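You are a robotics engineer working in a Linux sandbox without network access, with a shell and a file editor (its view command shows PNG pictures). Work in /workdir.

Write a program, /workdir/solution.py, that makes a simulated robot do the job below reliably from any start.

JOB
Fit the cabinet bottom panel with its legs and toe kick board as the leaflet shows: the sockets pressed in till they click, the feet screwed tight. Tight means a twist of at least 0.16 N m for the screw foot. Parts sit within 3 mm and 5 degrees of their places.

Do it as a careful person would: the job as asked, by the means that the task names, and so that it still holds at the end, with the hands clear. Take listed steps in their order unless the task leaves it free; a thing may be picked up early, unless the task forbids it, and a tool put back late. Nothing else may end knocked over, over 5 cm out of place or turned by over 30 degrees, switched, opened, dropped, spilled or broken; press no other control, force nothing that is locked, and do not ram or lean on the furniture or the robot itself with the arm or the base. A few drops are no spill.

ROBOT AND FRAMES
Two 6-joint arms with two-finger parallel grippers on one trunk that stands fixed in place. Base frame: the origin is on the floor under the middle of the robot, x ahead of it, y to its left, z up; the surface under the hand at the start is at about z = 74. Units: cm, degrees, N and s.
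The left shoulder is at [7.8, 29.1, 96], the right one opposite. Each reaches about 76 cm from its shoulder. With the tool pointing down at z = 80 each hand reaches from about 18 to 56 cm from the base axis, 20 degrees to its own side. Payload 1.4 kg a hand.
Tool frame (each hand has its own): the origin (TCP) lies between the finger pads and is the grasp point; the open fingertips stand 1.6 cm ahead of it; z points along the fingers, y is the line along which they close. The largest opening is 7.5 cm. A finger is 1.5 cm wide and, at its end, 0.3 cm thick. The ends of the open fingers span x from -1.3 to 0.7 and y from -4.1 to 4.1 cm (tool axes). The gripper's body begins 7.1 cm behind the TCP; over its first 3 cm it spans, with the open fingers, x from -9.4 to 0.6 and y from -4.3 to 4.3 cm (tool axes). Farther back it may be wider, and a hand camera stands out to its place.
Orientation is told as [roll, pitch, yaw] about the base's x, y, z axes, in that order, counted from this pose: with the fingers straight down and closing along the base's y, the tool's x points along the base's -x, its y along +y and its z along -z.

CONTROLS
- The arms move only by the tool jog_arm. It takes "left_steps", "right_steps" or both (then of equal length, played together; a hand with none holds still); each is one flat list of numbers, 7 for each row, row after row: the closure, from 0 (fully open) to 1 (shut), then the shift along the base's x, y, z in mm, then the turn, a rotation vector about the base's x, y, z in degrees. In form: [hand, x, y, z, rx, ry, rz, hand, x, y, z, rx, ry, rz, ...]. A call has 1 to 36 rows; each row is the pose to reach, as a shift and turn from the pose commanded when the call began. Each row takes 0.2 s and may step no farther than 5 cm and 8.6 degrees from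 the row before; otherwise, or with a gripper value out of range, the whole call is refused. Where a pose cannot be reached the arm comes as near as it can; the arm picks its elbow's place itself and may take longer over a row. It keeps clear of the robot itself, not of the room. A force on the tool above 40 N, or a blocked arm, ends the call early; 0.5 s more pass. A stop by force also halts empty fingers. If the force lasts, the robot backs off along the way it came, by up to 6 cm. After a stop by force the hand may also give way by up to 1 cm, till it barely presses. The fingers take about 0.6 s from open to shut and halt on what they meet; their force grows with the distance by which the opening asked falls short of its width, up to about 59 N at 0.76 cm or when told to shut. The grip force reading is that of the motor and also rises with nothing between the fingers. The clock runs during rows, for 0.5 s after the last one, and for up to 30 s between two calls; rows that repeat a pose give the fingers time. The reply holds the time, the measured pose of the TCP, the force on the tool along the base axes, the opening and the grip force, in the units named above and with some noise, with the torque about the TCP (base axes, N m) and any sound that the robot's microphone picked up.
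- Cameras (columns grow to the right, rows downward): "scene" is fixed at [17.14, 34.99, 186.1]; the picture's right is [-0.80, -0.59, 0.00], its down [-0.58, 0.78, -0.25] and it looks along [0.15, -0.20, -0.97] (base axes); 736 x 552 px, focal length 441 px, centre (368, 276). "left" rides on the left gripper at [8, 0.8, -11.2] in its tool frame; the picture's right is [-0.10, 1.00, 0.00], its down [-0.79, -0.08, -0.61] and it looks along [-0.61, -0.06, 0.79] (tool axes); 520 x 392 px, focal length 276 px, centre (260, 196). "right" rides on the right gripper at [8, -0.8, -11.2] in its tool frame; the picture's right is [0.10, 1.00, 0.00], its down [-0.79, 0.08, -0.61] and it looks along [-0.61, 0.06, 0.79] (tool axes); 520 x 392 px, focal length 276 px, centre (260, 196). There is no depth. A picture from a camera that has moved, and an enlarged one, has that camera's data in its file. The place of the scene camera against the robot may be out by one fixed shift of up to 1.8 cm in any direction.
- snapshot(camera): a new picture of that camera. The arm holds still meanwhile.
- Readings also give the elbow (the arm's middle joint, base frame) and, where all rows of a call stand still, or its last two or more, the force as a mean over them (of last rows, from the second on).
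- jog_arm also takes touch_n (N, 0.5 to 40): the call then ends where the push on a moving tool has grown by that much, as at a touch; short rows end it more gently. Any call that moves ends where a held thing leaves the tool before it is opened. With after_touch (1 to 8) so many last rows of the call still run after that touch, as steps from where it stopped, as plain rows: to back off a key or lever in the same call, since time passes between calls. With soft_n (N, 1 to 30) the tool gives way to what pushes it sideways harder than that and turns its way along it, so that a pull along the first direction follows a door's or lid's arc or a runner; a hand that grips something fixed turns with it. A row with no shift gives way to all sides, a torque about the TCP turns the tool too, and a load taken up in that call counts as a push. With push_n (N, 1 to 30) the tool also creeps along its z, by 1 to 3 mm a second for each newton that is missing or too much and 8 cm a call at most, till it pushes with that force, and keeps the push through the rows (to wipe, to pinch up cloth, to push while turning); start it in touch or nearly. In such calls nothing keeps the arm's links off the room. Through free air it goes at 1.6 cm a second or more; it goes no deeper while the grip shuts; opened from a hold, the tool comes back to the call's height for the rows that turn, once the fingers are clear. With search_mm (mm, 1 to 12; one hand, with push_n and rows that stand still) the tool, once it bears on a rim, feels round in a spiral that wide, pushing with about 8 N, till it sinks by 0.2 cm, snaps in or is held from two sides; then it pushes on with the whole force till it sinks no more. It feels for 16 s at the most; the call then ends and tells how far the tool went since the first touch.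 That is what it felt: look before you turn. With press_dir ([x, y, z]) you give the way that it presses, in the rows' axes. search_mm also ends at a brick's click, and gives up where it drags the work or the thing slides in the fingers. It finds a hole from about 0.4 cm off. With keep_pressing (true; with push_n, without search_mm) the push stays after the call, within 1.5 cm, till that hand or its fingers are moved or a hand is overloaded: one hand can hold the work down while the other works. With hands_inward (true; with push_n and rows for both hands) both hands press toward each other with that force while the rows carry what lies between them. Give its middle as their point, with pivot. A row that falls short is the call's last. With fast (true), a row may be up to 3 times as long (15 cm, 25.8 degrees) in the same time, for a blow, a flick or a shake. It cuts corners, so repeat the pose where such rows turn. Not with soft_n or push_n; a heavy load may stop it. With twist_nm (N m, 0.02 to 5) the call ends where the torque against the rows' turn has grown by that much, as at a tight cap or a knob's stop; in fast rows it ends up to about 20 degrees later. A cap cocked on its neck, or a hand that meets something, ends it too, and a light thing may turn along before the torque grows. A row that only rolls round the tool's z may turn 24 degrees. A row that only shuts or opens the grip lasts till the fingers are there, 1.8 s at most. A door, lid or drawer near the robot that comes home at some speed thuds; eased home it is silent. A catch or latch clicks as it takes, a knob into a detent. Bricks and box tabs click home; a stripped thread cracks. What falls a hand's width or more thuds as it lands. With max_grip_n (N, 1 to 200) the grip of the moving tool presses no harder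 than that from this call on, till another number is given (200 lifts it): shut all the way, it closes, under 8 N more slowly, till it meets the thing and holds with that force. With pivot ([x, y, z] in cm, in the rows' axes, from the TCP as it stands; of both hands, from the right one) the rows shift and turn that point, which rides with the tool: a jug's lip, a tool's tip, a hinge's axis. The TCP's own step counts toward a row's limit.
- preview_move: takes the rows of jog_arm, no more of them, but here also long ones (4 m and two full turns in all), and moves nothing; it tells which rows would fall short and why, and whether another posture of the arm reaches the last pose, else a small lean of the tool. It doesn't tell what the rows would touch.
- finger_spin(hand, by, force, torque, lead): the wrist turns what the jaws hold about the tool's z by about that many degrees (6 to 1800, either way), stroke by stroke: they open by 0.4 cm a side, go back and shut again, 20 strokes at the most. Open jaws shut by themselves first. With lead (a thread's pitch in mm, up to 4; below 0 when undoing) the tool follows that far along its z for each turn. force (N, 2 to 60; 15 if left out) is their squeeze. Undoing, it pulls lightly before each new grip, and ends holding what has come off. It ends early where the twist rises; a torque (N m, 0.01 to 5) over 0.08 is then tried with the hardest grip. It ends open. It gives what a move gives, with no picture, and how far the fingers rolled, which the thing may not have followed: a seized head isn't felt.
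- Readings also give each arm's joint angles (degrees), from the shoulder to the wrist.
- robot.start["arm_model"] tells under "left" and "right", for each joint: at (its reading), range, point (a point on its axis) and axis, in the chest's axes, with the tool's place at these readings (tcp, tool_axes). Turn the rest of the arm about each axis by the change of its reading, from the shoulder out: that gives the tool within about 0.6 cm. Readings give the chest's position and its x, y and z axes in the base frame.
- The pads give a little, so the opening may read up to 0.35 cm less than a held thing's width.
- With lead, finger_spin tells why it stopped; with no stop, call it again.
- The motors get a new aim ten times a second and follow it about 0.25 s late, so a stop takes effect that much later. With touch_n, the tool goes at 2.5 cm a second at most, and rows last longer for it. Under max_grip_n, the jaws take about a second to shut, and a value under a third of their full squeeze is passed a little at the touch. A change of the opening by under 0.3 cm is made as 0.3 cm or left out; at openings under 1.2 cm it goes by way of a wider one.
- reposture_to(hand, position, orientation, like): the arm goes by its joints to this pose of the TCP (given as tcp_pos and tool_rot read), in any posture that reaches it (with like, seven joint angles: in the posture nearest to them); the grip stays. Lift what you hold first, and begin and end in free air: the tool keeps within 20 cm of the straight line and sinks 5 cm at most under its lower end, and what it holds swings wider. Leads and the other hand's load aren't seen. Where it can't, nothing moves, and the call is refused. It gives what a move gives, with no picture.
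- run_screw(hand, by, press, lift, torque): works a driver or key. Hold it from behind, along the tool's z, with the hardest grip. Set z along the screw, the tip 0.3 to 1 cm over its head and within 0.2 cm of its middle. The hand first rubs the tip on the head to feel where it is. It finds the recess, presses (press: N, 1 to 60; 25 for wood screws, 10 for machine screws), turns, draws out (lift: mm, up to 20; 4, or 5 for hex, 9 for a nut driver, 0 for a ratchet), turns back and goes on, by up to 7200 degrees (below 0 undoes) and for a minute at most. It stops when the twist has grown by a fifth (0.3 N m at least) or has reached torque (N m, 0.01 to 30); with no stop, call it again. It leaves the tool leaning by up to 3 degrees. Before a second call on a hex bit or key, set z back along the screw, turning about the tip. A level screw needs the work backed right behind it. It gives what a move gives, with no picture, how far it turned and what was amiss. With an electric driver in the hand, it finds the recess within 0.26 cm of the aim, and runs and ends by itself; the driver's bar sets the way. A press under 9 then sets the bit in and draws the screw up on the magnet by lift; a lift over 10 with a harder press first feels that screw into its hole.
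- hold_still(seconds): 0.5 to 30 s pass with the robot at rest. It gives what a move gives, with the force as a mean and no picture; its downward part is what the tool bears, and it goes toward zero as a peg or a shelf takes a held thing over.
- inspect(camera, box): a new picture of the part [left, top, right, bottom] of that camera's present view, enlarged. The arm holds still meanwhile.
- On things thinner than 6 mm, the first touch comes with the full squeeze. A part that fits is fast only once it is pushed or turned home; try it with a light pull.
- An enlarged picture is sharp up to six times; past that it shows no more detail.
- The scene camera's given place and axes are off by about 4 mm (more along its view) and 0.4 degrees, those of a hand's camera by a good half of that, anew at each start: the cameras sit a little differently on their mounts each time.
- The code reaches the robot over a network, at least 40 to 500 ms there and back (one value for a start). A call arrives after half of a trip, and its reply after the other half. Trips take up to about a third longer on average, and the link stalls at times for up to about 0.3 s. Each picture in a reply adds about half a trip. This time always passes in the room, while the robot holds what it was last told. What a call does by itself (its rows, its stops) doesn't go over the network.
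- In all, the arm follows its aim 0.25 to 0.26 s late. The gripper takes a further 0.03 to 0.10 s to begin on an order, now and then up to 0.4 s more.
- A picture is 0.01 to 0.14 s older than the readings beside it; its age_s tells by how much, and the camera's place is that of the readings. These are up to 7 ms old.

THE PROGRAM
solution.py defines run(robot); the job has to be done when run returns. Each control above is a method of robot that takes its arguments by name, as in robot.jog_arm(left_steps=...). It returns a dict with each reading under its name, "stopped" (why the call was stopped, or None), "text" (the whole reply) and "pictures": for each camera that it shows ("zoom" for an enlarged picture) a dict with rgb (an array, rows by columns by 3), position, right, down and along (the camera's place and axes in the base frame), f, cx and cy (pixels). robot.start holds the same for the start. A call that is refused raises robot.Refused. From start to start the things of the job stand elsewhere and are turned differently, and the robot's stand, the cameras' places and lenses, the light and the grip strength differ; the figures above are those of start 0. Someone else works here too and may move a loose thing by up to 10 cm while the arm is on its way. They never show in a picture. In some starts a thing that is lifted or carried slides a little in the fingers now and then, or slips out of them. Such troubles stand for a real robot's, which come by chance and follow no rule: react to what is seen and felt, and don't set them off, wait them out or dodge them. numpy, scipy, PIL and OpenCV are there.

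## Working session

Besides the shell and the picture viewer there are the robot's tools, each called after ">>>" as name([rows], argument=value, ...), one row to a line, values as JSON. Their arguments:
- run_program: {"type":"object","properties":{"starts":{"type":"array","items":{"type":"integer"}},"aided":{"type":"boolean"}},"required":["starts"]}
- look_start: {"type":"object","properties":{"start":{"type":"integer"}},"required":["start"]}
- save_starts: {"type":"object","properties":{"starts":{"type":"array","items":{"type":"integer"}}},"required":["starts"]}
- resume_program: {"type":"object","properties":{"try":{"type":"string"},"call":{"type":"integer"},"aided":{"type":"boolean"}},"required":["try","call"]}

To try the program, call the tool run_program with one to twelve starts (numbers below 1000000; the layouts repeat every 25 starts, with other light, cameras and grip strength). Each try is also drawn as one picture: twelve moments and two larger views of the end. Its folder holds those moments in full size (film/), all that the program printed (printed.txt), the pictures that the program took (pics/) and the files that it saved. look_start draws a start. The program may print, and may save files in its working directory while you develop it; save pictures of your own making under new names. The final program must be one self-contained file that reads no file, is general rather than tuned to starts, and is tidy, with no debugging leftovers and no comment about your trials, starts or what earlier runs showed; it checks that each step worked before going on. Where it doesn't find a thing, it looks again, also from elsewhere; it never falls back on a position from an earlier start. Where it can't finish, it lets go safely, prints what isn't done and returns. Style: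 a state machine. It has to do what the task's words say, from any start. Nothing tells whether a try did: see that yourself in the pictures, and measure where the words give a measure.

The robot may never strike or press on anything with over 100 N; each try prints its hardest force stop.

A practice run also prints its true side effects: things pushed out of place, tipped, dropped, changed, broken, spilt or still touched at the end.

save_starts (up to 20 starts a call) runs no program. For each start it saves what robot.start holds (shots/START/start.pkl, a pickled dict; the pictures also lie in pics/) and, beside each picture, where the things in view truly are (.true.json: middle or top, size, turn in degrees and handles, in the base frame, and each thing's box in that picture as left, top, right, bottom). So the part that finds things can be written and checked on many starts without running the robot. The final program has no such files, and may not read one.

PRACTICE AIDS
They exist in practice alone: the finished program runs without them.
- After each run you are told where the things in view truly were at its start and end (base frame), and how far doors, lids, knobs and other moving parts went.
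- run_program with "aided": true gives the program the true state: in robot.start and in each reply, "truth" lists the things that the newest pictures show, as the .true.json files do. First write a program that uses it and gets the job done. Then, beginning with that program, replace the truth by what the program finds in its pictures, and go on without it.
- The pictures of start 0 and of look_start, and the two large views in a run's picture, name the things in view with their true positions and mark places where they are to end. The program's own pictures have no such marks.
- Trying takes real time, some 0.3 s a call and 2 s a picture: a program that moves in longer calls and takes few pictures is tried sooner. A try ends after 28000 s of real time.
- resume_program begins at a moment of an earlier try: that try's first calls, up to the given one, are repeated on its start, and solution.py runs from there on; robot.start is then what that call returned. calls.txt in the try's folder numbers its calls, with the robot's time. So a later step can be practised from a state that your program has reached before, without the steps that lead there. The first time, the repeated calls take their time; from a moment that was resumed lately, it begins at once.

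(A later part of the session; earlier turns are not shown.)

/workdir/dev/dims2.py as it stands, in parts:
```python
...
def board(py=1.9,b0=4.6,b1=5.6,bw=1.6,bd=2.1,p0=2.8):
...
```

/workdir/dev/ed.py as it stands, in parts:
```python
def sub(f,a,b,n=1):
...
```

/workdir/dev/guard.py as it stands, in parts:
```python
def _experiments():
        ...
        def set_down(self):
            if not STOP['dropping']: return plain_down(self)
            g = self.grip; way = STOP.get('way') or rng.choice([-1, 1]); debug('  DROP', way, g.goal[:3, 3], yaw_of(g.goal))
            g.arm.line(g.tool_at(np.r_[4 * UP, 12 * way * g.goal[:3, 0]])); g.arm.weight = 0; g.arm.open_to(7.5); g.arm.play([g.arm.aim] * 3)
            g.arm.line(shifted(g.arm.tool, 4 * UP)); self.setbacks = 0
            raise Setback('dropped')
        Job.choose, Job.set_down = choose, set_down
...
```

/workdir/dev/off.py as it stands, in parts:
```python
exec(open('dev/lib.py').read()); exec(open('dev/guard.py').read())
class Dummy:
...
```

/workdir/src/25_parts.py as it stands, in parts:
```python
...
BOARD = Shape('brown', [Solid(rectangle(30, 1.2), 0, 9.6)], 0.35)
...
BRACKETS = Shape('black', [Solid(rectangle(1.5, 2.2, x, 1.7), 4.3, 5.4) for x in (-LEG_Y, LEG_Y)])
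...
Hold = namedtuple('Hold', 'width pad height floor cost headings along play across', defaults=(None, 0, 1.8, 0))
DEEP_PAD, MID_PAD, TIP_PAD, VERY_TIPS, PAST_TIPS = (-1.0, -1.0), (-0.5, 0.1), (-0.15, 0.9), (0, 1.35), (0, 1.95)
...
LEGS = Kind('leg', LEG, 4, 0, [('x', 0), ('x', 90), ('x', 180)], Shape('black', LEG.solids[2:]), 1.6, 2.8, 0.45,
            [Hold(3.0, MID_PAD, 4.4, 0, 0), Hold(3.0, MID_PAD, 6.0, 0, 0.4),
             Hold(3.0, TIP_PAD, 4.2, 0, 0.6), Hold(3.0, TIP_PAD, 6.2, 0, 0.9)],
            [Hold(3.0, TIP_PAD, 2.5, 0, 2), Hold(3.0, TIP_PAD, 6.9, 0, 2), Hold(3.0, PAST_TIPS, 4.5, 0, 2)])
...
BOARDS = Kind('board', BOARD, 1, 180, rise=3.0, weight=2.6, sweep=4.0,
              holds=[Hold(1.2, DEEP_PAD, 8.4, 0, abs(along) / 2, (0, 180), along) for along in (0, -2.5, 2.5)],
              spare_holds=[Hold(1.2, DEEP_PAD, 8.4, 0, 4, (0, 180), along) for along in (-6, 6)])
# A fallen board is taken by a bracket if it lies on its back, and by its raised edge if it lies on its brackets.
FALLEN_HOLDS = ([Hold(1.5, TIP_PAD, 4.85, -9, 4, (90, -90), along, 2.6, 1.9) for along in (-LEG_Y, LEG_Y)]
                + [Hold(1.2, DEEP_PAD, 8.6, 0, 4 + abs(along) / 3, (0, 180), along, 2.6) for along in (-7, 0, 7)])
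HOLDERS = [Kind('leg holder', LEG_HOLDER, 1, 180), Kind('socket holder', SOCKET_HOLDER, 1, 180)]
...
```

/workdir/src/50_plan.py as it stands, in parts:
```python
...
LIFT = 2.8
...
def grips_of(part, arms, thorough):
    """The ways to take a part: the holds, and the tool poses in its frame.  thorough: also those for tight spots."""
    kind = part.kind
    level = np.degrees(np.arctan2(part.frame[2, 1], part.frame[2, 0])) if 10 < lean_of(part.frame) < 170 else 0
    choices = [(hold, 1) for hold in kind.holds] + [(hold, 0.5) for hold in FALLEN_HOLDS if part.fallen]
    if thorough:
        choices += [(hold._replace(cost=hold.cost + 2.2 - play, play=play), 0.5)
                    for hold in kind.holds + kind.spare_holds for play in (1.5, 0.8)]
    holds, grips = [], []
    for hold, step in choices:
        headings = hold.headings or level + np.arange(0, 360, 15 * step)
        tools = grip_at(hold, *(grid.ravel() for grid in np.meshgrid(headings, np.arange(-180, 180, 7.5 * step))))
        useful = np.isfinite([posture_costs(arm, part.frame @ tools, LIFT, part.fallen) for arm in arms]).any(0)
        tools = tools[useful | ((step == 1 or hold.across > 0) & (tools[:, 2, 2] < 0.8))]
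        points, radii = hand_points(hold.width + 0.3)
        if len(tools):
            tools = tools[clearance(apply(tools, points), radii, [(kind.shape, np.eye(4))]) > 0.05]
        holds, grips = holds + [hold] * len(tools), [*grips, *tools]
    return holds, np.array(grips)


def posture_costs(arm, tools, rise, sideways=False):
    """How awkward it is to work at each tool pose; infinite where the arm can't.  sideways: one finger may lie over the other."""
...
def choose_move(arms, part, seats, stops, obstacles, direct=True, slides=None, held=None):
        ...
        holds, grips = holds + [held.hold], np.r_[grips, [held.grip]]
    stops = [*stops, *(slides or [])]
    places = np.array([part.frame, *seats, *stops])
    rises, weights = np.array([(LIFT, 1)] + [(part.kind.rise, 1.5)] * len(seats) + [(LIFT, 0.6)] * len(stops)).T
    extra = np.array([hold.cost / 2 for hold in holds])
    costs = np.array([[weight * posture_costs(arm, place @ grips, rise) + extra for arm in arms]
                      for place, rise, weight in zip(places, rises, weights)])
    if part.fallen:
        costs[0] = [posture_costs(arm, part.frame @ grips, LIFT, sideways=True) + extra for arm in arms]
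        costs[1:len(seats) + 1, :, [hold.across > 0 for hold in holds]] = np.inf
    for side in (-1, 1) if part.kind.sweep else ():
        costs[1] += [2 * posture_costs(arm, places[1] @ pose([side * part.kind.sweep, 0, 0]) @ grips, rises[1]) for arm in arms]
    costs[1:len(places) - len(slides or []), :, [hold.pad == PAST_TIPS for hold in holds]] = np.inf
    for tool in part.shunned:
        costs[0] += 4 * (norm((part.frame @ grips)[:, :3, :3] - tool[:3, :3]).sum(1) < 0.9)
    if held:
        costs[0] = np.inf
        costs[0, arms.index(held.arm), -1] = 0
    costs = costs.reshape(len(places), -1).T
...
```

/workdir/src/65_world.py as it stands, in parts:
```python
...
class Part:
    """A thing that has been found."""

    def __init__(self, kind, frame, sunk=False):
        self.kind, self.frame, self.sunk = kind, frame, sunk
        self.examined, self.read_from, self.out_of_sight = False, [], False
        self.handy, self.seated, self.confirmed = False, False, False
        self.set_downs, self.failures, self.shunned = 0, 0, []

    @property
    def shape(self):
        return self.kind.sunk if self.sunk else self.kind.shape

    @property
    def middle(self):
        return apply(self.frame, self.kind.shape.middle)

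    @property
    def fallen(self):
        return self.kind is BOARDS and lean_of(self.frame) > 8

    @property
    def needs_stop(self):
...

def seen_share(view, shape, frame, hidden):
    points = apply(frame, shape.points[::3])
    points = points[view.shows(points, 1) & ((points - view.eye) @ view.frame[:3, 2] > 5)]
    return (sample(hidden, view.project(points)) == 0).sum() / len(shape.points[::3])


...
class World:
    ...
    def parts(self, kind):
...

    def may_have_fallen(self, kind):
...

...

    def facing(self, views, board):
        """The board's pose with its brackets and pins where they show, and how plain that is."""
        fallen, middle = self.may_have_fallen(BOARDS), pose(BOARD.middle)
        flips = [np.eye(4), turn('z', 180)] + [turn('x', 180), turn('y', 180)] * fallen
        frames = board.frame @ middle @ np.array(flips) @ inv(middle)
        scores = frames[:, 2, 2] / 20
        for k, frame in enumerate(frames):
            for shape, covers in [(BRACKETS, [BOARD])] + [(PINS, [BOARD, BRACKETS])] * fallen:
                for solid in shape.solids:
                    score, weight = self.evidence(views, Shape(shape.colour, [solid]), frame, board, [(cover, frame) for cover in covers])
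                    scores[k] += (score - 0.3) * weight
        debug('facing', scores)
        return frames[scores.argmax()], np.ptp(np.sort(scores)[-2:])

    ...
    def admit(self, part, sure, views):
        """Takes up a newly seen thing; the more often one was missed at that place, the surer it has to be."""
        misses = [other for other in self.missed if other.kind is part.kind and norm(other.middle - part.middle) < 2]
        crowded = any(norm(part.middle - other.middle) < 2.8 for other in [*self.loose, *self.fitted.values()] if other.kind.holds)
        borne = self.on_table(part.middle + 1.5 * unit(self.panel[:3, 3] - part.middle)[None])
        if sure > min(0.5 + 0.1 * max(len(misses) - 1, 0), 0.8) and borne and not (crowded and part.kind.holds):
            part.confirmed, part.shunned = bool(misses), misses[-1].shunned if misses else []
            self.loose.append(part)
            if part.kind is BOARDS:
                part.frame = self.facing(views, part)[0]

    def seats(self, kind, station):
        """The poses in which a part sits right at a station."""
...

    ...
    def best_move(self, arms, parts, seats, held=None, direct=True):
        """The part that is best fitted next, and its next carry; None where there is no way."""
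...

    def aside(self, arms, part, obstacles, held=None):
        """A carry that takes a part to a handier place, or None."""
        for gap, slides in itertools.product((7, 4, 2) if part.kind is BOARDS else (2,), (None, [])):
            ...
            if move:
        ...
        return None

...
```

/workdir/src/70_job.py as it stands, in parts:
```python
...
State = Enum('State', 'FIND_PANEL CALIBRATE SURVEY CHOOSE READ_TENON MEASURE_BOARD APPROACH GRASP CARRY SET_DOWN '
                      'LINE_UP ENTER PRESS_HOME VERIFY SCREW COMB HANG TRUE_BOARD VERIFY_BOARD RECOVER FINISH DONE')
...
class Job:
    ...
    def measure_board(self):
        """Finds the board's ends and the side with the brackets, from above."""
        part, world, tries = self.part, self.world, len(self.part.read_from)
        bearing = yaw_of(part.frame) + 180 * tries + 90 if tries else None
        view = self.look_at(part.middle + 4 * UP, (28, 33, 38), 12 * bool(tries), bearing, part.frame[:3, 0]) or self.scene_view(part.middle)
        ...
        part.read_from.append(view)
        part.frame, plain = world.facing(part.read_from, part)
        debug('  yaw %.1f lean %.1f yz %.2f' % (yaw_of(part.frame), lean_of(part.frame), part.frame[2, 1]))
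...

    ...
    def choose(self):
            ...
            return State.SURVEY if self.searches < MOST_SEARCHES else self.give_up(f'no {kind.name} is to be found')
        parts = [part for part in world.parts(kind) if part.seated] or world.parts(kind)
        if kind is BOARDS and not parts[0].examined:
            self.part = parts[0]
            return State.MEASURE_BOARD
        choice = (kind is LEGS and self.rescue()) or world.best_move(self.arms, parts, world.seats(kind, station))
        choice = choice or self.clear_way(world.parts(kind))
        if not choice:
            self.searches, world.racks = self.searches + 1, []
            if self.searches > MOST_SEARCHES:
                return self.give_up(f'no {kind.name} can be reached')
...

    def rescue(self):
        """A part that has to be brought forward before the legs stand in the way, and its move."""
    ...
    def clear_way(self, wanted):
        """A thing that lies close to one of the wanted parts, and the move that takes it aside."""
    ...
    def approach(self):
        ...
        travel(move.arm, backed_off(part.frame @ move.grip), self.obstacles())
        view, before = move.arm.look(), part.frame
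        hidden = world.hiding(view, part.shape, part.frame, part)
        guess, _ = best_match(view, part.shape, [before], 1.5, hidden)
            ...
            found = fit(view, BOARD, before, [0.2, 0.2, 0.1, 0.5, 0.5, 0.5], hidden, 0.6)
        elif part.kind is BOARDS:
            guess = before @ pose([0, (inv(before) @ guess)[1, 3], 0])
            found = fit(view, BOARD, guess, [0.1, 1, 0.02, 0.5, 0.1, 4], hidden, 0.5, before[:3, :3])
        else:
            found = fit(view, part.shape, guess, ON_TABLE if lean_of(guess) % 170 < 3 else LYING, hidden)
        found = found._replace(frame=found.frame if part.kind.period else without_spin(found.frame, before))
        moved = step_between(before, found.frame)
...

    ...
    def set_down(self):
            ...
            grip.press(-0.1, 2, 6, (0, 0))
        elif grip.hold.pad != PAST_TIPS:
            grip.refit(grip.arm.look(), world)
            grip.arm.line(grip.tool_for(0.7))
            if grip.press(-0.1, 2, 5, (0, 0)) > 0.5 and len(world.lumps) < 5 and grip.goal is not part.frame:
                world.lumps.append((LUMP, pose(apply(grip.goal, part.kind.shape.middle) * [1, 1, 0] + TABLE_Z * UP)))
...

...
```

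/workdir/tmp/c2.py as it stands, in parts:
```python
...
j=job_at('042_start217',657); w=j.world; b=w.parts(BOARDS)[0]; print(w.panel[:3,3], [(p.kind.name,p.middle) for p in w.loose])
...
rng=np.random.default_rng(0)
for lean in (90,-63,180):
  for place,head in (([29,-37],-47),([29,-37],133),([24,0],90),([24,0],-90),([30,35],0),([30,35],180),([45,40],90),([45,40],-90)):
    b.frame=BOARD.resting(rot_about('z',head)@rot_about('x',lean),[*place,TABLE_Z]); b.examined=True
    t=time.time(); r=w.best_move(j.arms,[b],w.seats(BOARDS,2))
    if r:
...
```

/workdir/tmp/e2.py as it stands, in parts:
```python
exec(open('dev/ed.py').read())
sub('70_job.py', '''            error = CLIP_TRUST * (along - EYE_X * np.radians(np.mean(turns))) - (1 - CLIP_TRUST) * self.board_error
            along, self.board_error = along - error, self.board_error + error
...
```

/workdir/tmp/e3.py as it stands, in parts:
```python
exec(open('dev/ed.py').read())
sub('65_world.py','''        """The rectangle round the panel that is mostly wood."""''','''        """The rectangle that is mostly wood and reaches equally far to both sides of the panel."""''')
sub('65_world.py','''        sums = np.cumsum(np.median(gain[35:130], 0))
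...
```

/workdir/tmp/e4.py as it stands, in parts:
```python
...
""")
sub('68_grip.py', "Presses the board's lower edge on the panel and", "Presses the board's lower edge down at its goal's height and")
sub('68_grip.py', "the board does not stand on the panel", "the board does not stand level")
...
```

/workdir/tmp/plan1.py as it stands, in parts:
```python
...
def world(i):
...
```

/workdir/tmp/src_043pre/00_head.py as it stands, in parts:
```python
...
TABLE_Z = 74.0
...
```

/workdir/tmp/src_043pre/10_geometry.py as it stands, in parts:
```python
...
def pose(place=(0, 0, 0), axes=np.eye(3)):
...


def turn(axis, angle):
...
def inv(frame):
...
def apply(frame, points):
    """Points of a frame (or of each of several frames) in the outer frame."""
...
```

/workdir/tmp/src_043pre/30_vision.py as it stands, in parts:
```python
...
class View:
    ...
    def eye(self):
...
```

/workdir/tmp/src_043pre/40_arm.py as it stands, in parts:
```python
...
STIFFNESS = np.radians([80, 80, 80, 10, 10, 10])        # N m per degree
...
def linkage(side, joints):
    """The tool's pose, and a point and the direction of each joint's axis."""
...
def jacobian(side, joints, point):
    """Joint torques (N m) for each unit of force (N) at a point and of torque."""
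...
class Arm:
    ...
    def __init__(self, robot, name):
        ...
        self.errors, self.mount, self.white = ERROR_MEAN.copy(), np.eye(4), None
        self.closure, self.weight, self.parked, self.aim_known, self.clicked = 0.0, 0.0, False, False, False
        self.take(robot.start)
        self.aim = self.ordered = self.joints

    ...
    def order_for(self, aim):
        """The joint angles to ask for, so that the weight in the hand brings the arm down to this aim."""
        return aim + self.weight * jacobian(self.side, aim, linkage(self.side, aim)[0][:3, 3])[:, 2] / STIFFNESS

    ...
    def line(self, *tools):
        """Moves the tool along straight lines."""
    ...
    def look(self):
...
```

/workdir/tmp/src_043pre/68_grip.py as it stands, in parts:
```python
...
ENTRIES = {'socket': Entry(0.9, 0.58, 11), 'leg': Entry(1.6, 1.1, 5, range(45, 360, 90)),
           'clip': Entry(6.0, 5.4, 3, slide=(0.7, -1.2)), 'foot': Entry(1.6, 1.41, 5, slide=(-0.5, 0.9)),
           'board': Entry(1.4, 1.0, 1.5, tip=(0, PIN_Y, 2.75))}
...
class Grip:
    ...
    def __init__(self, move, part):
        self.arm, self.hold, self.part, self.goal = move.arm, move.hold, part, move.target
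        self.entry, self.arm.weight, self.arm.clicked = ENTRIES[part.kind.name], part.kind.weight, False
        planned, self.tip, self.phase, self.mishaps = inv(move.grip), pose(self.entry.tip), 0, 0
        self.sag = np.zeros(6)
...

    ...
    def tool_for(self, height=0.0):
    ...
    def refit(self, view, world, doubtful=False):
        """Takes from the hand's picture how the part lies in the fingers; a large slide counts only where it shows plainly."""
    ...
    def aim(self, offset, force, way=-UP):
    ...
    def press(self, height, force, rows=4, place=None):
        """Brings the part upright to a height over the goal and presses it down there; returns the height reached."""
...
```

>>> run_program(starts=[1,4,6,17], aided=true)

```text
start 1: the program ran to its end; ended at 310 s after 140 calls; force stops 0; side effects: none; picture: runs/043_start1/film.png
truly, at the start (base frame, cm): plinth leg middle [28.5, -19.3, 77.8], turned -179.0 degrees; plinth leg middle [66.7, -11.4, 77.8], turned -33.0 degrees; plinth leg middle [68.7, -26.5, 77.8], turned 138.0 degrees; plinth leg middle [64.3, -1.4, 77.8], turned 92.0 degrees; kick clip middle [36.6, 26.0, 74.8], turned 129.0 degrees; kick clip middle [56.1, 44.5, 74.8], turned -174.0 degrees; toe kick board middle [48.0, -37.5, 79.4], turned -15.0 degrees; leg socket middle [64.7, 37.1, 75.8], turned 55.0 degrees; screw foot middle [28.7, -4.3, 75.6], turned 25.0 degrees; leg socket middle [32.4, 34.4, 75.8], turned -25.0 degrees; screw foot middle [28.7, 3.1, 75.6], turned -178.0 degrees; leg socket middle [43.1, 43.7, 75.8], turned -96.0 degrees; screw foot middle [41.1, -17.2, 75.8], turned -90.0 degrees; leg socket middle [53.6, 26.0, 76.6], turned -91.0 degrees; screw foot middle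 [41.1, -25.2, 75.8], turned -90.0 degrees; leg holder middle [45.0, -21.2, 74.9], turned -90.0 degrees
truly, at the end (base frame, cm): plinth leg middle [28.5, -19.3, 77.8], turned -179.0 degrees; plinth leg middle [66.7, -11.4, 77.8], turned -33.0 degrees; plinth leg middle [68.7, -26.5, 77.8], turned 138.0 degrees; plinth leg middle [64.3, -1.4, 77.8], turned 92.0 degrees; kick clip middle [36.6, 26.0, 74.8], turned 129.0 degrees; kick clip middle [56.1, 44.5, 74.8], turned -174.0 degrees; toe kick board middle [39.5, -37.9, 76.6], turned -61.0 degrees; leg socket middle [64.7, 37.1, 75.8], turned 55.0 degrees; screw foot middle [28.7, -4.3, 75.6], turned 25.0 degrees; leg socket middle [32.4, 34.4, 75.8], turned -25.0 degrees; screw foot middle [28.7, 3.1, 75.6], turned -178.0 degrees; leg socket middle [43.1, 43.7, 75.8], turned -96.0 degrees; screw foot middle [41.1, -17.2, 75.8], turned -90.0 degrees; leg socket middle [53.6, 26.0, 76.6], turned -91.0 degrees; screw foot middle [29.4, 14.6, 75.6], turned 152.0 degrees; board holder middle [47.7, -38.6, 75.2], turned 165.0 degrees
stopped early

start 4: the program ran to its end; ended at 523 s after 185 calls; force stops 0; side effects: none; picture: runs/043_start4/film.png
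truly, at the start (base frame, cm): plinth leg middle [55.9, 8.9, 77.8], turned 35.0 degrees; plinth leg middle [57.6, 15.2, 77.8], turned -169.0 degrees; plinth leg middle [56.6, 2.6, 77.8], turned -109.0 degrees; plinth leg middle [22.6, 12.5, 77.8], turned 62.0 degrees; kick clip middle [30.3, 53.0, 74.8], turned -49.0 degrees; kick clip middle [33.1, 44.1, 74.8], turned -135.0 degrees; toe kick board middle [38.7, -24.8, 79.4], turned 5.0 degrees; leg socket middle [23.8, 37.1, 75.8], turned -114.0 degrees; screw foot middle [29.9, -4.9, 75.8], turned -89.0 degrees; leg socket middle [58.8, 63.1, 75.8], turned -79.0 degrees; screw foot middle [23.1, -10.6, 75.6], turned 96.0 degrees; leg socket middle [36.6, 65.5, 75.8], turned -95.0 degrees; screw foot middle [58.3, -11.6, 75.6], turned -7.0 degrees; leg socket middle [56.8, 28.7, 75.8], turned -75.0 degrees; screw foot middle [37.9, -12.7, 75.8], turned -89.0 degrees; cabinet bottom panel middle [39.9, 20.0, 74.9], turned -90.0 degrees
truly, at the end (base frame, cm): plinth leg middle [55.9, 8.9, 77.8], turned 35.0 degrees; plinth leg middle [57.6, 15.2, 77.8], turned -169.0 degrees; plinth leg middle [56.6, 2.6, 77.8], turned -109.0 degrees; plinth leg middle [22.6, 12.5, 77.8], turned 62.0 degrees; kick clip middle [30.3, 53.0, 74.8], turned -49.0 degrees; kick clip middle [33.1, 44.1, 74.8], turned -135.0 degrees; toe kick board middle [43.3, 41.8, 75.6], turned 144.0 degrees; leg socket middle [23.8, 37.1, 75.8], turned -114.0 degrees; screw foot middle [29.9, -4.9, 75.8], turned -89.0 degrees; leg socket middle [58.8, 63.1, 75.8], turned -79.0 degrees; screw foot middle [23.1, -10.6, 75.6], turned 96.0 degrees; leg socket middle [36.6, 65.5, 75.8], turned -95.0 degrees; screw foot middle [58.3, -11.6, 75.6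], turned -7.0 degrees; leg socket middle [56.8, 28.7, 75.8], turned -75.0 degrees; screw foot middle [37.9, -12.7, 75.8], turned -89.0 degrees; socket holder middle [46.0, 47.0, 74.9], turned -90.0 degrees
stopped early

start 6: the program ran to its end; ended at 113 s after 50 calls; force stops 0; side effects: none; picture: runs/043_start6/film.png
truly, at the start (base frame, cm): plinth leg middle [66.0, 11.6, 77.8], turned -117.0 degrees; plinth leg middle [53.9, -15.2, 78.0], turned -90.0 degrees; plinth leg middle [68.7, 1.8, 77.8], turned -23.0 degrees; plinth leg middle [70.0, -11.1, 77.8], turned -80.0 degrees; kick clip middle [51.4, 56.6, 74.8], turned 87.0 degrees; kick clip middle [33.6, 25.1, 74.8], turned -143.0 degrees; toe kick board middle [53.5, -39.7, 78.8], turned -169.0 degrees; leg socket middle [75.5, 41.2, 75.8], turned -117.0 degrees; screw foot middle [38.3, -7.2, 75.8], turned -90.0 degrees; leg socket middle [51.6, 37.5, 76.6], turned -92.0 degrees; screw foot middle [32.6, -17.1, 75.6], turned -27.0 degrees; leg socket middle [36.0, 34.7, 75.8], turned -101.0 degrees; screw foot middle [46.1, -7.2, 75.8], turned -90.0 degrees; leg socket middle [42.2, 45.5, 75.8], turned 156.0 degrees; screw foot middle [64.5, -26.8, 75.6], turned -73.0 degrees; socket holder middle [55.8, 41.6, 74.9], turned -92.0 degrees
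truly, at the end (base frame, cm): plinth leg middle [66.0, 11.6, 77.8], turned -117.0 degrees; plinth leg middle [53.9, -15.2, 78.0], turned -90.0 degrees; plinth leg middle [68.7, 1.8, 77.8], turned -23.0 degrees; plinth leg middle [70.0, -11.1, 77.8], turned -80.0 degrees; kick clip middle [51.4, 56.6, 74.8], turned 87.0 degrees; kick clip middle [33.6, 25.1, 74.8], turned -143.0 degrees; toe kick board middle [53.5, -39.7, 78.8], turned -169.0 degrees; leg socket middle [75.5, 41.2, 75.8], turned -117.0 degrees; screw foot middle [38.3, -7.2, 75.8], turned -90.0 degrees; leg socket middle [51.6, 37.5, 76.6], turned -92.0 degrees; screw foot middle [32.6, -17.1, 75.6], turned -27.0 degrees; leg socket middle [36.0, 34.7, 75.8], turned -101.0 degrees; screw foot middle [46.1, -7.2, 75.8], turned -90.0 degrees; leg socket middle [42.2, 45.5, 75.8], turned 156.0 degrees; screw foot middle [64.5, -26.8, 75.6], turned -73.0 degrees; board holder middle [50.0, -26.5, 75.2], turned -180.0 degrees
no place to drop
stopped early

start 17: the program ran to its end; ended at 248 s after 119 calls; force stops 0; side effects: lg kick is still touched; picture: runs/043_start17/film.png
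truly, at the start (base frame, cm): plinth leg middle [56.9, 13.2, 77.8], turned 76.0 degrees; plinth leg middle [21.0, -24.3, 77.8], turned 119.0 degrees; plinth leg middle [51.0, -12.2, 78.0], turned -90.0 degrees; plinth leg middle [61.9, -10.8, 77.8], turned -95.0 degrees; kick clip middle [30.7, 38.1, 74.8], turned -91.0 degrees; kick clip middle [31.6, 31.0, 74.8], turned 55.0 degrees; toe kick board middle [42.6, -31.1, 79.4], turned -9.0 degrees; leg socket middle [33.2, 53.8, 75.8], turned -179.0 degrees; screw foot middle [23.6, 6.5, 75.6], turned 112.0 degrees; leg socket middle [22.8, 38.5, 75.8], turned -88.0 degrees; screw foot middle [23.0, -9.9, 75.6], turned -93.0 degrees; leg socket middle [59.9, 27.0, 75.8], turned -59.0 degrees; screw foot middle [55.5, -22.0, 75.7], turned 77.0 degrees; leg socket middle [50.3, 54.2, 75.8], turned -177.0 degrees; screw foot middle [36.1, -20.2, 75.8], turned -90.0 degrees; socket holder middle [46.0, 37.0, 74.9], turned -90.0 degrees
truly, at the end (base frame, cm): plinth leg middle [56.9, 13.2, 77.8], turned 76.0 degrees; plinth leg middle [21.0, -24.3, 77.8], turned 119.0 degrees; plinth leg middle [51.0, -12.2, 78.0], turned -90.0 degrees; plinth leg middle [61.9, -10.8, 77.8], turned -95.0 degrees; kick clip middle [30.7, 38.1, 74.8], turned -91.0 degrees; kick clip middle [31.6, 31.0, 74.8], turned 55.0 degrees; toe kick board middle [44.2, -36.3, 83.1], turned 151.0 degrees; leg socket middle [33.2, 53.8, 75.8], turned -179.0 degrees; screw foot middle [23.6, 6.5, 75.6], turned 112.0 degrees; leg socket middle [22.8, 38.5, 75.8], turned -88.0 degrees; screw foot middle [23.0, -9.9, 75.6], turned -93.0 degrees; leg socket middle [59.9, 27.0, 75.8], turned -59.0 degrees; screw foot middle [26.6, -34.4, 75.6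], turned -11.0 degrees; leg socket middle [50.3, 54.2, 75.8], turned -177.0 degrees; screw foot middle [36.1, -20.2, 75.8], turned -90.0 degrees; board holder middle [42.4, -32.2, 75.2], turned 171.0 degrees
stopped early
```

```bash
cd /workdir; for s in 1 4 17; do echo "--- $s"; sed -n '/DROP/,$p' runs/043_start$s/out.txt | grep -v "== \|panel \[\|cand \|  W \| by \|push \|resync\|missing\|reply" | tr -s ' ' | cut -c1-230 | head -48; done
```

```text
--- 1
[57 119] DROP -1 [ 33.44 -39.48 74. ] -60.00000000000002
[60 123] SETBACK dropped
[66 130] facing [-0.99 0. -0. -0.77]
[68 143] measure [ 8.36 4.54 0.36 86.93 -156.2 -13.6 ] 0.97 0.97 0.91 [ 38.29 -37.47 77.67] ['0 0.41 0.54', '92 0.97 0.91', '92 0.97 0.91', '88 0.97 0.91', '46 0.11 0.38', '32 0.68 0.83'] TRUE [39.5, -37.9, 76.6] yaw -61.0 tilt 87
[68 143] facing [-0.97 -0. 0. -1.16]
[68 143] yaw -60.8 lean 88.3 yz -1.00
[70 146] measure [ 8.35 4.57 0.27 87.32 -156.77 -13.23] 0.97 0.98 0.93 [ 38.24 -37.55 77.66] ['0 0.40 0.54', '92 0.97 0.93', '92 0.97 0.93', '88 0.97 0.93', '45 0.12 0.38', '31 0.68 0.84'] TRUE [39.5, -37.9, 76.6] yaw -61.0 tilt 8
[70 146] facing [-1.93 -0. 0. -2.35]
[70 146] yaw -61.0 lean 88.4 yz -1.00
[72 148] measure [ 8.43 4.57 0.29 -87.01 156.9 13.22] 0.96 0.98 0.90 [ 38.27 -37.62 77.68] ['0 0.40 0.53', '92 0.96 0.90', '92 0.96 0.90', '88 0.96 0.90', '47 0.10 0.39', '31 0.68 0.82'] TRUE [39.5, -37.9, 76.6] yaw -61.0 tilt 87
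[72 148] facing [-2.88 -0. 0. -3.51]
[72 148] yaw -61.0 lean 88.3 yz -1.00
[72 148] move foot [ 39.96 -24.73 75.87] lean 1 True right (4.7, (-0.15, 0.9), 2.55, 1.8) tilt 8 cost 2.1 False [ 28.44 -39.49 74. ]
[74 155] seen [ 0.06 0.18 -0.1 -0.28 -0.03 -0. ] 0.82 0.84 0.85 TRUE [41.1, -25.2, 75.8] yaw -90.0 tilt 0
[76 158] grasp [ 0.04 0.09 -0. 0.07 -0.15 -0.15] 4.62 [-0.08 0.03 -0.07 0.11 -0.02 -0.04]
[77 160] lifted [-0.06 -0.07 -0.15 -0.01 0.61 -0.13] F -1.6
[78 160] inhand [ 0.01 -0.01 0.11 0.28 -1.26 0.01] tight 0.88 0.59 0.94 loose 0.84 
[79 166] arrived [ 0.13 0.06 -0.05 0.33 -0.23 0.24] [-26.57 10.07 132.54 39.78 98.36 94.14]
[80 166] inhand [-0.02 -0.02 -0.08 -0.16 0.41 0. ] tight 0.84 0.59 0.77 loose 0.85 
[82 170] press -0.10 2 -> [-0.01 0.03 -0. -0.03 0.07 0.16] F 1.5 4.62
[83 171] press -0.00 0 -> [-0. -0.01 0.03 0.13 -0.04 0.28] F 0.0 4.62
[86 174] put 0.80 [ 28.44 -39.49 75.65] TRUE [29.7, -39.8, 75.6] yaw 119.0 tilt 0
[86 174] move foot [ 28.44 -39.49 75.65] lean 0 False right (4.7, (-0.5, 0.1), 2.55, -9) tilt 15 cost 0.2 False [28.33 15.51 74. ]
[88 180] seen [0.12 0.21 0.13 0.03 0.25 0. ] 0.82 1.00 0.86 TRUE [29.7, -39.8, 75.6] yaw 119.0 tilt 0
[90 184] grasp [-0.05 0.05 0.01 0.14 0.09 -0.23] 4.64 [-0.05 0.06 -0.01 0.06 0.03 -0.16]
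[91 186] lifted [-0.1 0.07 -0.04 0.15 0.37 -0.2 ] F -0.2
[92 186] inhand [ 0.15 0.14 -0.07 1.41 -1.67 -0.02] tight 0.76 0.54 0.93 loose 0.74 
[93 193] arrived [-0.1 -0.08 -0.15 -0.15 0.26 -0.2 ] [ 62.39 58.29 53.65 56.79 88.21 -10.9 ]
[94 193] inhand [ 0.02 -0.07 0.11 -3.08 0.15 0.01] tight 0.91 0.52 0.95 loose 0.84 
[96 197] press -0.10 2 -> [-0.04 -0.27 0.11 -0.68 0.1 0.08] F 1.7 4.62
[97 198] press 0.11 0 -> [ 0.05 -0.28 0.16 -0. -0.01 0.02] F -0.0 4.62
[104 209] facing [-2. 0. -0. -1.25]
[106 226] measure [ 8.36 4.69 0.39 86.52 -156.83 -12.71] 0.98 1.00 0.92 [ 38.28 -37.62 77.69] ['0 0.40 0.54', '92 0.98 0.92', '92 0.98 0.92', '88 0.98 0.92', '50 0.12 0.44', '31 0.67 0.81'] TRUE [39.5, -37.9, 76.6] yaw -61.0 tilt 
[106 226] facing [-0.93 -0. 0. -1.16]
[106 226] yaw -61.0 lean 88.3 yz -1.00
[108 229] measure [ 8.39 4.67 0.26 86.95 -156.98 -13.37] 0.97 1.00 0.89 [ 38.27 -37.58 77.68] ['0 0.41 0.53', '92 0.97 0.89', '92 0.97 0.89', '88 0.97 0.89', '49 0.12 0.42', '26 0.68 0.81'] TRUE [39.5, -37.9, 76.6] yaw -61.0 tilt 
[108 229] facing [-1.88 -0. 0. -2.32]
[108 229] yaw -61.0 lean 88.4 yz -1.00
[110 232] measure [ 8.4 4.66 0.26 -87.04 156.95 13.36] 0.97 1.00 0.94 [ 38.27 -37.56 77.66] ['0 0.40 0.53', '92 0.97 0.94', '92 0.97 0.94', '88 0.97 0.94', '51 0.12 0.45', '32 0.69 0.83'] TRUE [39.5, -37.9, 76.6] yaw -61.0 tilt 87
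[110 232] facing [-2.87 -0. 0. -3.51]
[110 232] yaw -61.0 lean 88.3 yz -1.00
[114 240] facing [-1.98 0. -0. -1.32]
[116 253] measure [ 8.51 4.63 0.24 87.14 -156.35 -13.35] 0.97 1.00 0.94 [ 38.28 -37.6 77.67] ['0 0.41 0.53', '92 0.97 0.94', '92 0.97 0.94', '88 0.97 0.94', '48 0.12 0.41', '32 0.69 0.83'] TRUE [39.5, -37.9, 76.6] yaw -61.0 tilt 8
[116 253] facing [-0.97 -0. 0. -1.19]
[116 253] yaw -61.0 lean 88.3 yz -1.00
[118 255] measure [ 8.4 4.68 0.26 87.02 -156.94 -13.37] 0.97 1.00 0.92 [ 38.28 -37.56 77.65] ['0 0.39 0.53', '92 0.97 0.92', '92 0.97 0.92', '88 0.97 0.92', '49 0.12 0.42', '33 0.69 0.82'] TRUE [39.5, -37.9, 76.6] yaw -61.0 tilt 8
[118 255] facing [-1.95 -0. 0. -2.36]
[118 255] yaw -60.9 lean 88.4 yz -1.00
--- 4
[57 125] DROP 1 [ 60.14 -23.35 74. ] 45.00000000000001
[60 131] SETBACK dropped
[66 137] facing [ 0.46 0. -0. -0.3 ]
[68 153] measure [-0.91 -0.38 -0.16 2.16 1. -0. ] 0.99 1.00 0.93 [ 61.8 -26.72 74.63] ['0 0.39 0.58', '90 0.99 0.93', '90 0.99 0.93', '90 0.99 0.93', '24 0.71 0.84', '43 0.13 0.46'] TRUE [61.4, -28.2, 75.6] yaw 44.0 tilt 90
[68 153] facing [ 0.74 -0. -0. 0.12]
[68 153] yaw 44.8 lean 89.9 yz 1.00
[72 160] facing [ 1.53 -0. -0. 0.68]
[74 174] measure [-0.15 0.15 0.01 0.06 -0.12 0.31] 0.99 0.99 0.93 [ 61.8 -26.49 74.62] ['0 0.38 0.56', '90 0.99 0.93', '90 0.99 0.93', '90 0.99 0.93', '22 0.72 0.85', '46 0.12 0.46'] TRUE [61.4, -28.2, 75.6] yaw 44.0 tilt 90
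[74 174] facing [ 0.67 -0. -0. 0.15]
[74 174] yaw 45.0 lean 90.0 yz 1.00
[74 174] move board [ 61.8 -26.49 74.62] lean 90 False right (1.5, (-0.15, 0.9), 4.85, -9) tilt 15 cost 18.4 False [ 37.64 -28.29 74.6 ]
[76 178] seen [ 0.21 0.03 -0.36 -0.5 0.14 0.07] 0.99 0.74 0.93 TRUE [61.4, -28.2, 75.6] yaw 44.0 tilt 90
[78 182] grasp [ 0.06 0.01 0.17 0.26 -0.43 -0.09] 1.56 [-0.02 0.02 0.12 0.26 -0.15 -0.14]
[79 184] lifted [-0.42 -0.13 -0.3 -0.49 1.5 -0.05] F -1.8
[80 189] arrived [ 0.71 -0.01 0.44 -0.02 -2.1 0.16] [ 5.52 37.28 88.75 50.52 73.68 -85.93]
[82 193] press -0.10 2 -> [ 1.01 0.01 1.63 0.08 -2.11 -0.15] F 8.2 1.56
[83 194] press 1.63 0 -> [ 1.03 -0.02 1.96 0.01 -0.64 -0.12] F 2.5 1.56
[86 198] put 0.47 [ 37.64 -23.49 74.6 ] TRUE [37.8, -25.0, 78.0] yaw 180.0 tilt 90
[88 201] measure [ 0.65 -0.03 2.35 -0.18 0.53 0.48] 1.00 0.92 0.93 [ 38.25 -23.52 76.93] ['0 0.38 0.46', '90 1.00 0.93', '90 1.00 0.93', '90 1.00 0.93', '39 0.40 0.59', '39 0.34 0.57'] TRUE [37.8, -25.0, 78.0] yaw 180.0 tilt 90
[88 201] facing [ 0.87 -0. -0. 0.14]
[88 201] yaw -179.5 lean 90.2 yz 1.00
[88 201] move board [ 38.25 -23.52 76.93] lean 90 False left (1.5, (-0.15, 0.9), 4.85, -9) tilt 45 cost 12.4 False [47.21 46.57 75.8 ]
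[93 214] seen [-0.06 -0.3 0. -0.76 -0.19 -0.01] 0.74 0.67 0.91 TRUE [37.8, -25.0, 78.0] yaw 180.0 tilt 90
[95 218] grasp [-0.11 -0. 0.15 -0. 0.13 0.16] 1.56 [-0.06 0.01 0.16 -0. 0.06 0.23]
[96 220] lifted [-0.28 0.14 -0.3 0.28 1.17 0.2 ] F -0.1
[96 220] route short 0.5 left [ 65.2 50.19 78.37 7.53 70.46 -17.12] [-44.36 63.27 53.39 62.63 43.73 89.85] True k13 gap 2.0 ends 3.0 3.0 LEG ball 200 at [55.48 16.88 83.59]
[99 232] SETBACK the left arm is held back
[100 233] replanned False [47.21 46.57 75.8 ]
[101 236] arrived [ 0.29 0.2 0.29 1.71 -1.8 -0.7 ] [-44.3 62.79 53.74 60.96 43.67 88.98]
[104 241] level [ 0. 0. -0.28 0. -0.27 0. ]
[105 242] press 0.03 0 -> [ 0.06 0.29 -0. 0.25 0.12 0.27] F 1.4 1.56
[108 246] put 0.72 [47.21 46.57 80.6 ] TRUE [46.2, 46.0, 80.6] yaw 45.0 tilt 0
[110 249] measure [0.07 0.38 0. 0.16 0.15 0.19] 0.58 1.00 0.56 [47.29 46.94 80.6 ] ['0 0.58 0.56', '94 0.08 0.32', '57 0.08 0.36', '44 0.03 0.41', '24 0.22 0.43', '31 0.05 0.42'] TRUE [46.2, 46.0, 80.6] yaw 45.0 tilt 0
[110 249] facing [ 0.37 -0.47 -1.24 -0.27]
[110 249] yaw 45.2 lean 0.0 yz 0.00
[110 249] STANDING [47.27 46.95 80.6 ] TRUE [46.2, 46.0, 80.6] yaw 45.0 tilt 0
[112 253] seen [ 0.08 -0.06 0. -0.39 -0.41 -0.13] 0.81 0.62 0.42 TRUE [46.2, 46.0, 80.6] yaw 45.0 tilt 0
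[114 257] grasp [-0.02 -0.09 0.15 0.08 -0.27 -0.09] 1.16 [-0.09 -0.05 0.02 0.01 0.37 -0.04]
[115 259] lifted [ 0.03 -0.11 -0.16 -0.06 0.16 -0.16] F -0.4
[116 262] arrived [ 0.08 0.07 0.21 0.02 -0.41 0.13] [-25.14 42.02 73.47 66.51 95.76 109.16]
[116 262] DROP -1 [47.19 49.07 75.8 ] 135.0
[119 268] SETBACK dropped
[125 274] gone clip [33.37 45.87 74.71] 0.07819867252721265 0.9648018011290617
[125 274] facing [-0. -1.12 -1.43 0. ]
[127 287] measure [ 5.71 7.62 0.21 144.77 -103.01 -0.73] 0.89 1.00 0.83 [43.69 43.44 76.67] ['0 0.33 0.49', '90 0.89 0.83', '73 0.55 0.65', '90 0.89 0.83', '49 0.11 0.42', '29 0.63 0.75'] TRUE [43.3, 41.8, 75.6] yaw 144.0 tilt 90
[127 287] facing [-0.95 -0. -0. -1.17]
[127 287] yaw 144.4 lean 89.7 yz -1.00
[129 290] measure [ -5.54 -7.83 0.04 -146.46 104.54 0.89] 0.88 1.00 0.82 [43.73 43.42 76.66] ['0 0.33 0.49', '90 0.88 0.82', '90 0.88 0.82', '72 0.54 0.62', '29 0.61 0.75', '44 0.03 0.39'] TRUE [43.3, 41.8, 75.6] yaw 144.0 tilt 90
--- 17
[56 118] DROP 1 [ 57.72 -35.83 74. ] 45.00000000000001
[59 123] SETBACK dropped
[65 129] facing [ 0.89 -0. -0. -0. ]
[67 148] measure [-0.6 -0.27 -0.15 0.63 -0.18 0.03] 0.99 1.00 0.92 [ 57.6 -38.64 74.64] ['0 0.40 0.55', '90 0.99 0.92', '90 0.99 0.92', '90 0.99 0.92', '12 0.66 0.80', '41 0.12 0.26'] TRUE [59.6, -37.4, 75.6] yaw 45.0 tilt 90
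[67 148] facing [ 0.77 -0. -0. 0.11]
[67 148] yaw 44.8 lean 89.9 yz 1.00
[67 148] move foot [ 53.98 -23.1 75.55] lean 0 False right (4.7, (-0.5, 0.1), 2.55, -9) tilt 15 cost 0.2 False [ 25.22 -35.71 74. ]
[69 154] seen [ 0.01 0.29 0.01 0.01 1.37 -0.01] 0.59 0.82 0.88 TRUE [55.5, -22.0, 75.7] yaw 77.0 tilt 7
[71 157] grasp [-0.14 0.03 -0. -0.29 -0.11 0.06] 4.62 [ 0.01 -0.03 0.02 -0.21 -0.43 -0.01]
[72 159] lifted [-0.41 0.1 -0.27 -0.16 0.29 -0.02] F 0.3
[73 159] inhand [ 0.18 0.03 -0.07 -0.15 3.26 -0.02] tight 0.75 0.53 0.92 loose 0.74 
[74 163] arrived [-0.11 -0.05 -0.03 -0.2 0.17 -0.01] [ -9.82 0.08 144.94 32.44 107.33 83.11]
[75 163] inhand [ 0.04 0.29 0.22 3.13 -0.97 -0.01] tight 0.79 0.51 0.94 loose 0.96 SLID
[77 167] press -0.10 2 -> [-0.23 0.19 -0.03 0.08 0.06 0.08] F 4.0 4.62
[78 168] press -0.03 0 -> [-0.22 0.24 -0.02 0.08 -0.02 0.12] F -0.0 4.62
[81 171] put 0.83 [ 25.22 -35.71 75.65] TRUE [26.6, -34.4, 75.6] yaw -11.0 tilt 0
[85 177] facing [ 1.77 -0. -0. 0.64]
[87 192] measure [ 0.02 0.2 0.08 0.28 -0.23 0.45] 0.99 0.97 0.92 [ 57.69 -38.31 74.72] ['0 0.45 0.59', '90 0.99 0.92', '90 0.99 0.92', '90 0.99 0.92', '20 0.78 0.85', '51 0.30 0.55'] TRUE [59.6, -37.4, 75.6] yaw 45.0 tilt 90
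[87 192] facing [ 0.79 -0. -0. 0.1 ]
[87 192] yaw 45.2 lean 89.6 yz 1.00
[87 192] move board [ 57.69 -38.31 74.72] lean 90 False right (1.5, (-0.15, 0.9), 4.85, -9) tilt 15 cost 18.5 False [ 57.74 -26.03 74.6 ]
[89 196] seen [ 0.05 -0.26 -0.31 -0.94 0.1 -0.26] 0.99 0.74 0.93 TRUE [59.6, -37.4, 75.6] yaw 45.0 tilt 90
[91 199] grasp [-0. 0.07 0.16 -0.15 -0.23 0.27] 1.56 [-0. 0.02 0.05 -0.17 -0.51 0.23]
[92 200] lifted [-0.63 0.05 -0.39 -0.76 1.22 0.16] F 0.2
[93 203] arrived [-0.9 0.1 -0.42 -0.19 2.16 0.63] [ 0.11 42.31 83.26 56.69 104.21 92.89]
[95 206] press -0.10 2 -> [-0.8 -0.04 1.9 -0.95 1.43 0.48] F 11.3 1.56
[96 208] press 1.90 0 -> [-0.91 -0.02 2.12 -0.81 0.33 0.49] F 0.1 1.56
[99 211] put 0.58 [ 57.74 -30.83 74.6 ] TRUE [58.5, -29.7, 77.2] yaw 0.0 tilt 90
[101 213] measure [ -1.29 -9.6 1.67 178.65 0.05 -8.88] 0.94 0.97 0.88 [ 56.44 -30.83 76.18] ['0 0.35 0.46', '85 0.61 0.71', '75 0.86 0.84', '91 0.94 0.88', '52 0.83 0.82', '37 0.18 0.48'] TRUE [58.5, -29.7, 77.2] yaw 0.0 tilt 90
[101 213] facing [-0. 0.06 0.98 -0. ]
[101 213] yaw -0.0 lean 88.9 yz 0.99
[101 213] move board [ 56.44 -30.83 76.18] lean 89 False right (1.5, (-0.15, 0.9), 4.85, -9) tilt 33 cost 14.6 False [ 42.72 -35.78 74. ]
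[104 220] seen [-0.02 0.16 0.03 0.7 0.37 -0.06] 0.62 0.67 0.88 TRUE [58.5, -29.7, 77.2] yaw 0.0 tilt 90
[106 223] grasp [-0.2 0.05 0.01 0.08 -0.29 -0.11] 1.58 [-0.13 0.07 -0.12 0.09 -0.2 -0.05]
[107 224] lifted [-0.92 0.16 -0.2 0.43 1.8 -0.34] F -0.0
[110 235] SETBACK the right arm is held back
[111 237] replanned False [ 42.72 -35.78 74. ]
[113 240] SETBACK the right arm is held back
[114 241] replanned False [ 42.72 -35.78 74. ]
[116 244] SETBACK the right arm is held back
[117 246] replanned False [ 42.72 -35.78 74. ]
[119 248] SETBACK the right arm is held back
[119 248] cpu 71
```

```bash
cd /workdir && python - <<'E'
exec(open('dev/ed.py').read())
sub('25_parts.py',"Hold(1.5, TIP_PAD, 4.85","Hold(1.6, TIP_PAD, 4.85")
sub('25_parts.py',"4 + abs(along) / 3, (0, 180), along, 2.6) for along in (-7, 0, 7)])","4 + abs(along) / 3, (0, 180), along, 3.6) for along in (-7, 0, 7)])")
sub('40_arm.py','''        self.closure, self.weight, self.parked, self.aim_known, self.clicked = 0.0, 0.0, False, False, False
''','''        self.closure, self.parked, self.aim_known, self.clicked = 0.0, False, False, False
        self.weight, self.balance = 0.0, np.zeros(3)
''')
sub('40_arm.py','''so that the weight in the hand brings the arm down to this aim."""
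        return aim + self.weight * jacobian(self.side, aim, linkage(self.side, aim)[0][:3, 3])[:, 2] / STIFFNESS''',
'''so that the weight in the hand, at its point of balance, brings the arm down to this aim."""
        return aim + self.weight * jacobian(self.side, aim, apply(linkage(self.side, aim)[0], self.balance))[:, 2] / STIFFNESS''')
sub('68_grip.py','''        self.entry, self.arm.weight, self.arm.clicked = ENTRIES[part.kind.name], part.kind.weight, False
''','''        self.entry, self.arm.clicked = ENTRIES[part.kind.name], False
        self.arm.weight, self.arm.balance = part.kind.weight, apply(inv(move.grip), part.kind.shape.middle)
''')
sub('50_plan.py','''    choices = [(hold, 1) for hold in kind.holds] + [(hold, 0.5) for hold in FALLEN_HOLDS if part.fallen]
''','''    choices = [(hold, 1) for hold in kind.holds] + [(hold, 0.5) for hold in FALLEN_HOLDS if part.fallen]
    solids = [(shape, np.eye(4)) for shape in ([BOARD, BRACKETS] if kind is BOARDS else [kind.shape])]
''')
sub('50_plan.py',"radii, [(kind.shape, np.eye(4))]) > 0.05]","radii, solids) > 0.05]")
sub('50_plan.py','''        costs[0] = [posture_costs(arm, part.frame @ grips, LIFT, sideways=True) + extra for arm in arms]
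''','''        costs[0] = [posture_costs(arm, part.frame @ grips, LIFT, sideways=True) + extra for arm in arms]
        costs[0, :, [hold not in FALLEN_HOLDS for hold in holds]] = np.inf
''')
sub('65_world.py','''    @property
    def needs_stop(self):''','''    @property
    def face_down(self):
        return self.kind is BOARDS and self.frame[2, 1] < -0.5

    @property
    def needs_stop(self):''')
sub('65_world.py','''    def facing(self, views, board):
        """The board's pose with its brackets and pins where they show, and how plain that is."""
        fallen, middle = self.may_have_fallen(BOARDS), pose(BOARD.middle)
        flips = [np.eye(4), turn('z', 180)] + [turn('x', 180), turn('y', 180)] * fallen
        frames = board.frame @ middle @ np.array(flips) @ inv(middle)
        scores = frames[:, 2, 2] / 20
''','''    def facing(self, views, board, former):
        """The board's pose with its brackets and pins where they show, else the nearest to a former one; and how plain that is."""
        fallen = self.may_have_fallen(BOARDS)
        frames = np.array([board.frame] + [flipped(board.frame, axis) for axis in ('zxy' if fallen else 'z')])
        scores = (frames * former)[:, :3, :3].sum((1, 2)) / 40
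''')
sub('65_world.py','''                part.frame = self.facing(views, part)[0]
''','''                part.frame = self.facing(views, part, [part, *(other for other in self.missed if other.kind is BOARDS)][-1].frame)[0]
''')
sub('65_world.py','''def seen_share(view''','''def flipped(frame, axis):
    """The board's pose after half a turn about one of its middle lines."""
    return frame @ pose(BOARD.middle) @ turn(axis, 180) @ pose(-BOARD.middle)


def seen_share(view''')
sub('65_world.py','''    def aside(self, arms''','''    def best_lift(self, arms, board, seats):
        """The like for a board that lies on its brackets.

        It rocks on them as the fingers shut, so it is taken to lie with one long edge raised: if possible, the top one.
        """
        best, pivot = (np.inf, board.frame, None), pose([0, 2.8, 4.8])
        for extra, frame in ((0, board.frame), (15, flipped(board.frame, 'y'))):
            rock = max(-66 - np.degrees(np.arctan2(frame[2, 1], frame[2, 2])), 0)
            board.frame = frame @ pivot @ turn('x', rock) @ inv(pivot)
            choice = rock < 32 and self.best_move(arms, [board], seats)
            if choice and choice[1].cost + extra < best[0]:
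                best = choice[1].cost + extra, board.frame, choice
        board.frame = best[1]
        return best[2]

    def aside(self, arms''')
sub('70_job.py','''        part, world, tries = self.part, self.world, len(self.part.read_from)
        bearing''','''        part, world, former, tries = self.part, self.world, self.part.frame, len(self.part.read_from)
        bearing''')
sub('70_job.py',"world.facing(part.read_from, part)","world.facing(part.read_from, part, former)")
sub('70_job.py','''        parts = [part for part in world.parts(kind) if part.seated] or world.parts(kind)
''','''        parts, seats = [part for part in world.parts(kind) if part.seated] or world.parts(kind), world.seats(kind, station)
''')
sub('70_job.py','''        choice = (kind is LEGS and self.rescue()) or world.best_move(self.arms, parts, world.seats(kind, station))
        choice = choice or self.clear_way(world.parts(kind))
        if not choice:
            self.searches, world.racks = self.searches + 1, []
''','''        if parts[0].face_down:
            choice = world.best_lift(self.arms, parts[0], seats)
        else:
            choice = (kind is LEGS and self.rescue()) or world.best_move(self.arms, parts, seats)
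        choice = choice or self.clear_way(world.parts(kind))
        if not choice:
            self.searches, world.lumps, world.racks = self.searches + 1, world.lumps + world.racks, []
''')
sub('70_job.py','''        view, before = move.arm.look(), part.frame
''','''        if part.face_down:
            part.examined, part.read_from = False, []
            return State.GRASP
        view, before = move.arm.look(), part.frame
''')
sub('70_job.py','''        elif part.kind is BOARDS:
            grip.arm.line(grip.tool_for(1.5))
            grip.press(-0.1, 2, 6, (0, 0))
        elif grip.hold.pad != PAST_TIPS:
            grip.refit(grip.arm.look(), world)
''','''        elif grip.hold.pad != PAST_TIPS:
            if part.kind is not BOARDS:
                grip.refit(grip.arm.look(), world)
''')
sub('dev/guard.py',"self.setbacks = 0\n","self.setbacks = 0; self.searches = 0\n")
E
python - <<'E'
import re
s=open('/workdir/tmp/c2.py').read()
s=s.replace("for lean in (90,-63,180)","for lean in (-90,)").replace("r=w.best_move(j.arms,[b],w.seats(BOARDS,2))","r=w.best_lift(j.arms,b,w.seats(BOARDS,2))").replace("[*place,TABLE_Z]); b.examined","[*place,TABLE_Z+2.2]); b.examined").replace("([45,40],-90))","([45,40],-90),([55,-40],0),([55,-40],45),([55,-40],90),([55,-40],135),([33,-42],0),([33,-42],45),([33,-42],90),([30,-15],20),([30,-15],70))")
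open('/workdir/tmp/c3.py','w').write(s)
E
python tmp/c3.py
```

```text
[40.3 10.3 75.8] [('board', array([ 43.24, -31.78,  78.91])), ('leg holder', array([ 40.98, -16.15,  74.77])), ('socket holder', array([47.27, 37.57, 74.77]))]
-90 [29, -37] -47 right w 1.2 along -7 cost 21.0 tilt 66 -> 11 to [ 25.13 -24.84  74.  ] lean 0 yaw -90 2.4 s
-90 [29, -37] 133 right w 1.2 along -7 cost 21.0 tilt 66 -> 11 to [ 25.13 -24.84  74.  ] lean 0 yaw -90 1.9 s
-90 [24, 0] 90 None 2.6 s
-90 [24, 0] -90 None 2.6 s
-90 [30, 35] 0 None 3.2 s
-90 [30, 35] 180 None 3.2 s
-90 [45, 40] 90 None 2.2 s
-90 [45, 40] -90 None 2.3 s
-90 [55, -40] 0 right w 1.2 along 0 cost 17.0 tilt 66 -> 8 to [ 25.13 -24.84  74.  ] lean 0 yaw -90 1.1 s
-90 [55, -40] 45 right w 1.2 along 7 cost 18.9 tilt 66 -> 11 to [ 25.13 -24.84  74.  ] lean 0 yaw -90 1.5 s
-90 [55, -40] 90 right w 1.2 along 0 cost 15.9 tilt 66 -> 0 to [24.85  5.16 74.  ] lean 0 yaw -90 1.5 s
-90 [55, -40] 135 right w 1.2 along 0 cost 15.8 tilt 66 -> 8 to [24.85  5.16 74.  ] lean 0 yaw -90 1.6 s
-90 [33, -42] 0 None 2.6 s
-90 [33, -42] 45 None 2.4 s
-90 [33, -42] 90 None 2.2 s
-90 [30, -15] 20 None 3.5 s
-90 [30, -15] 70 None 2.8 s
```

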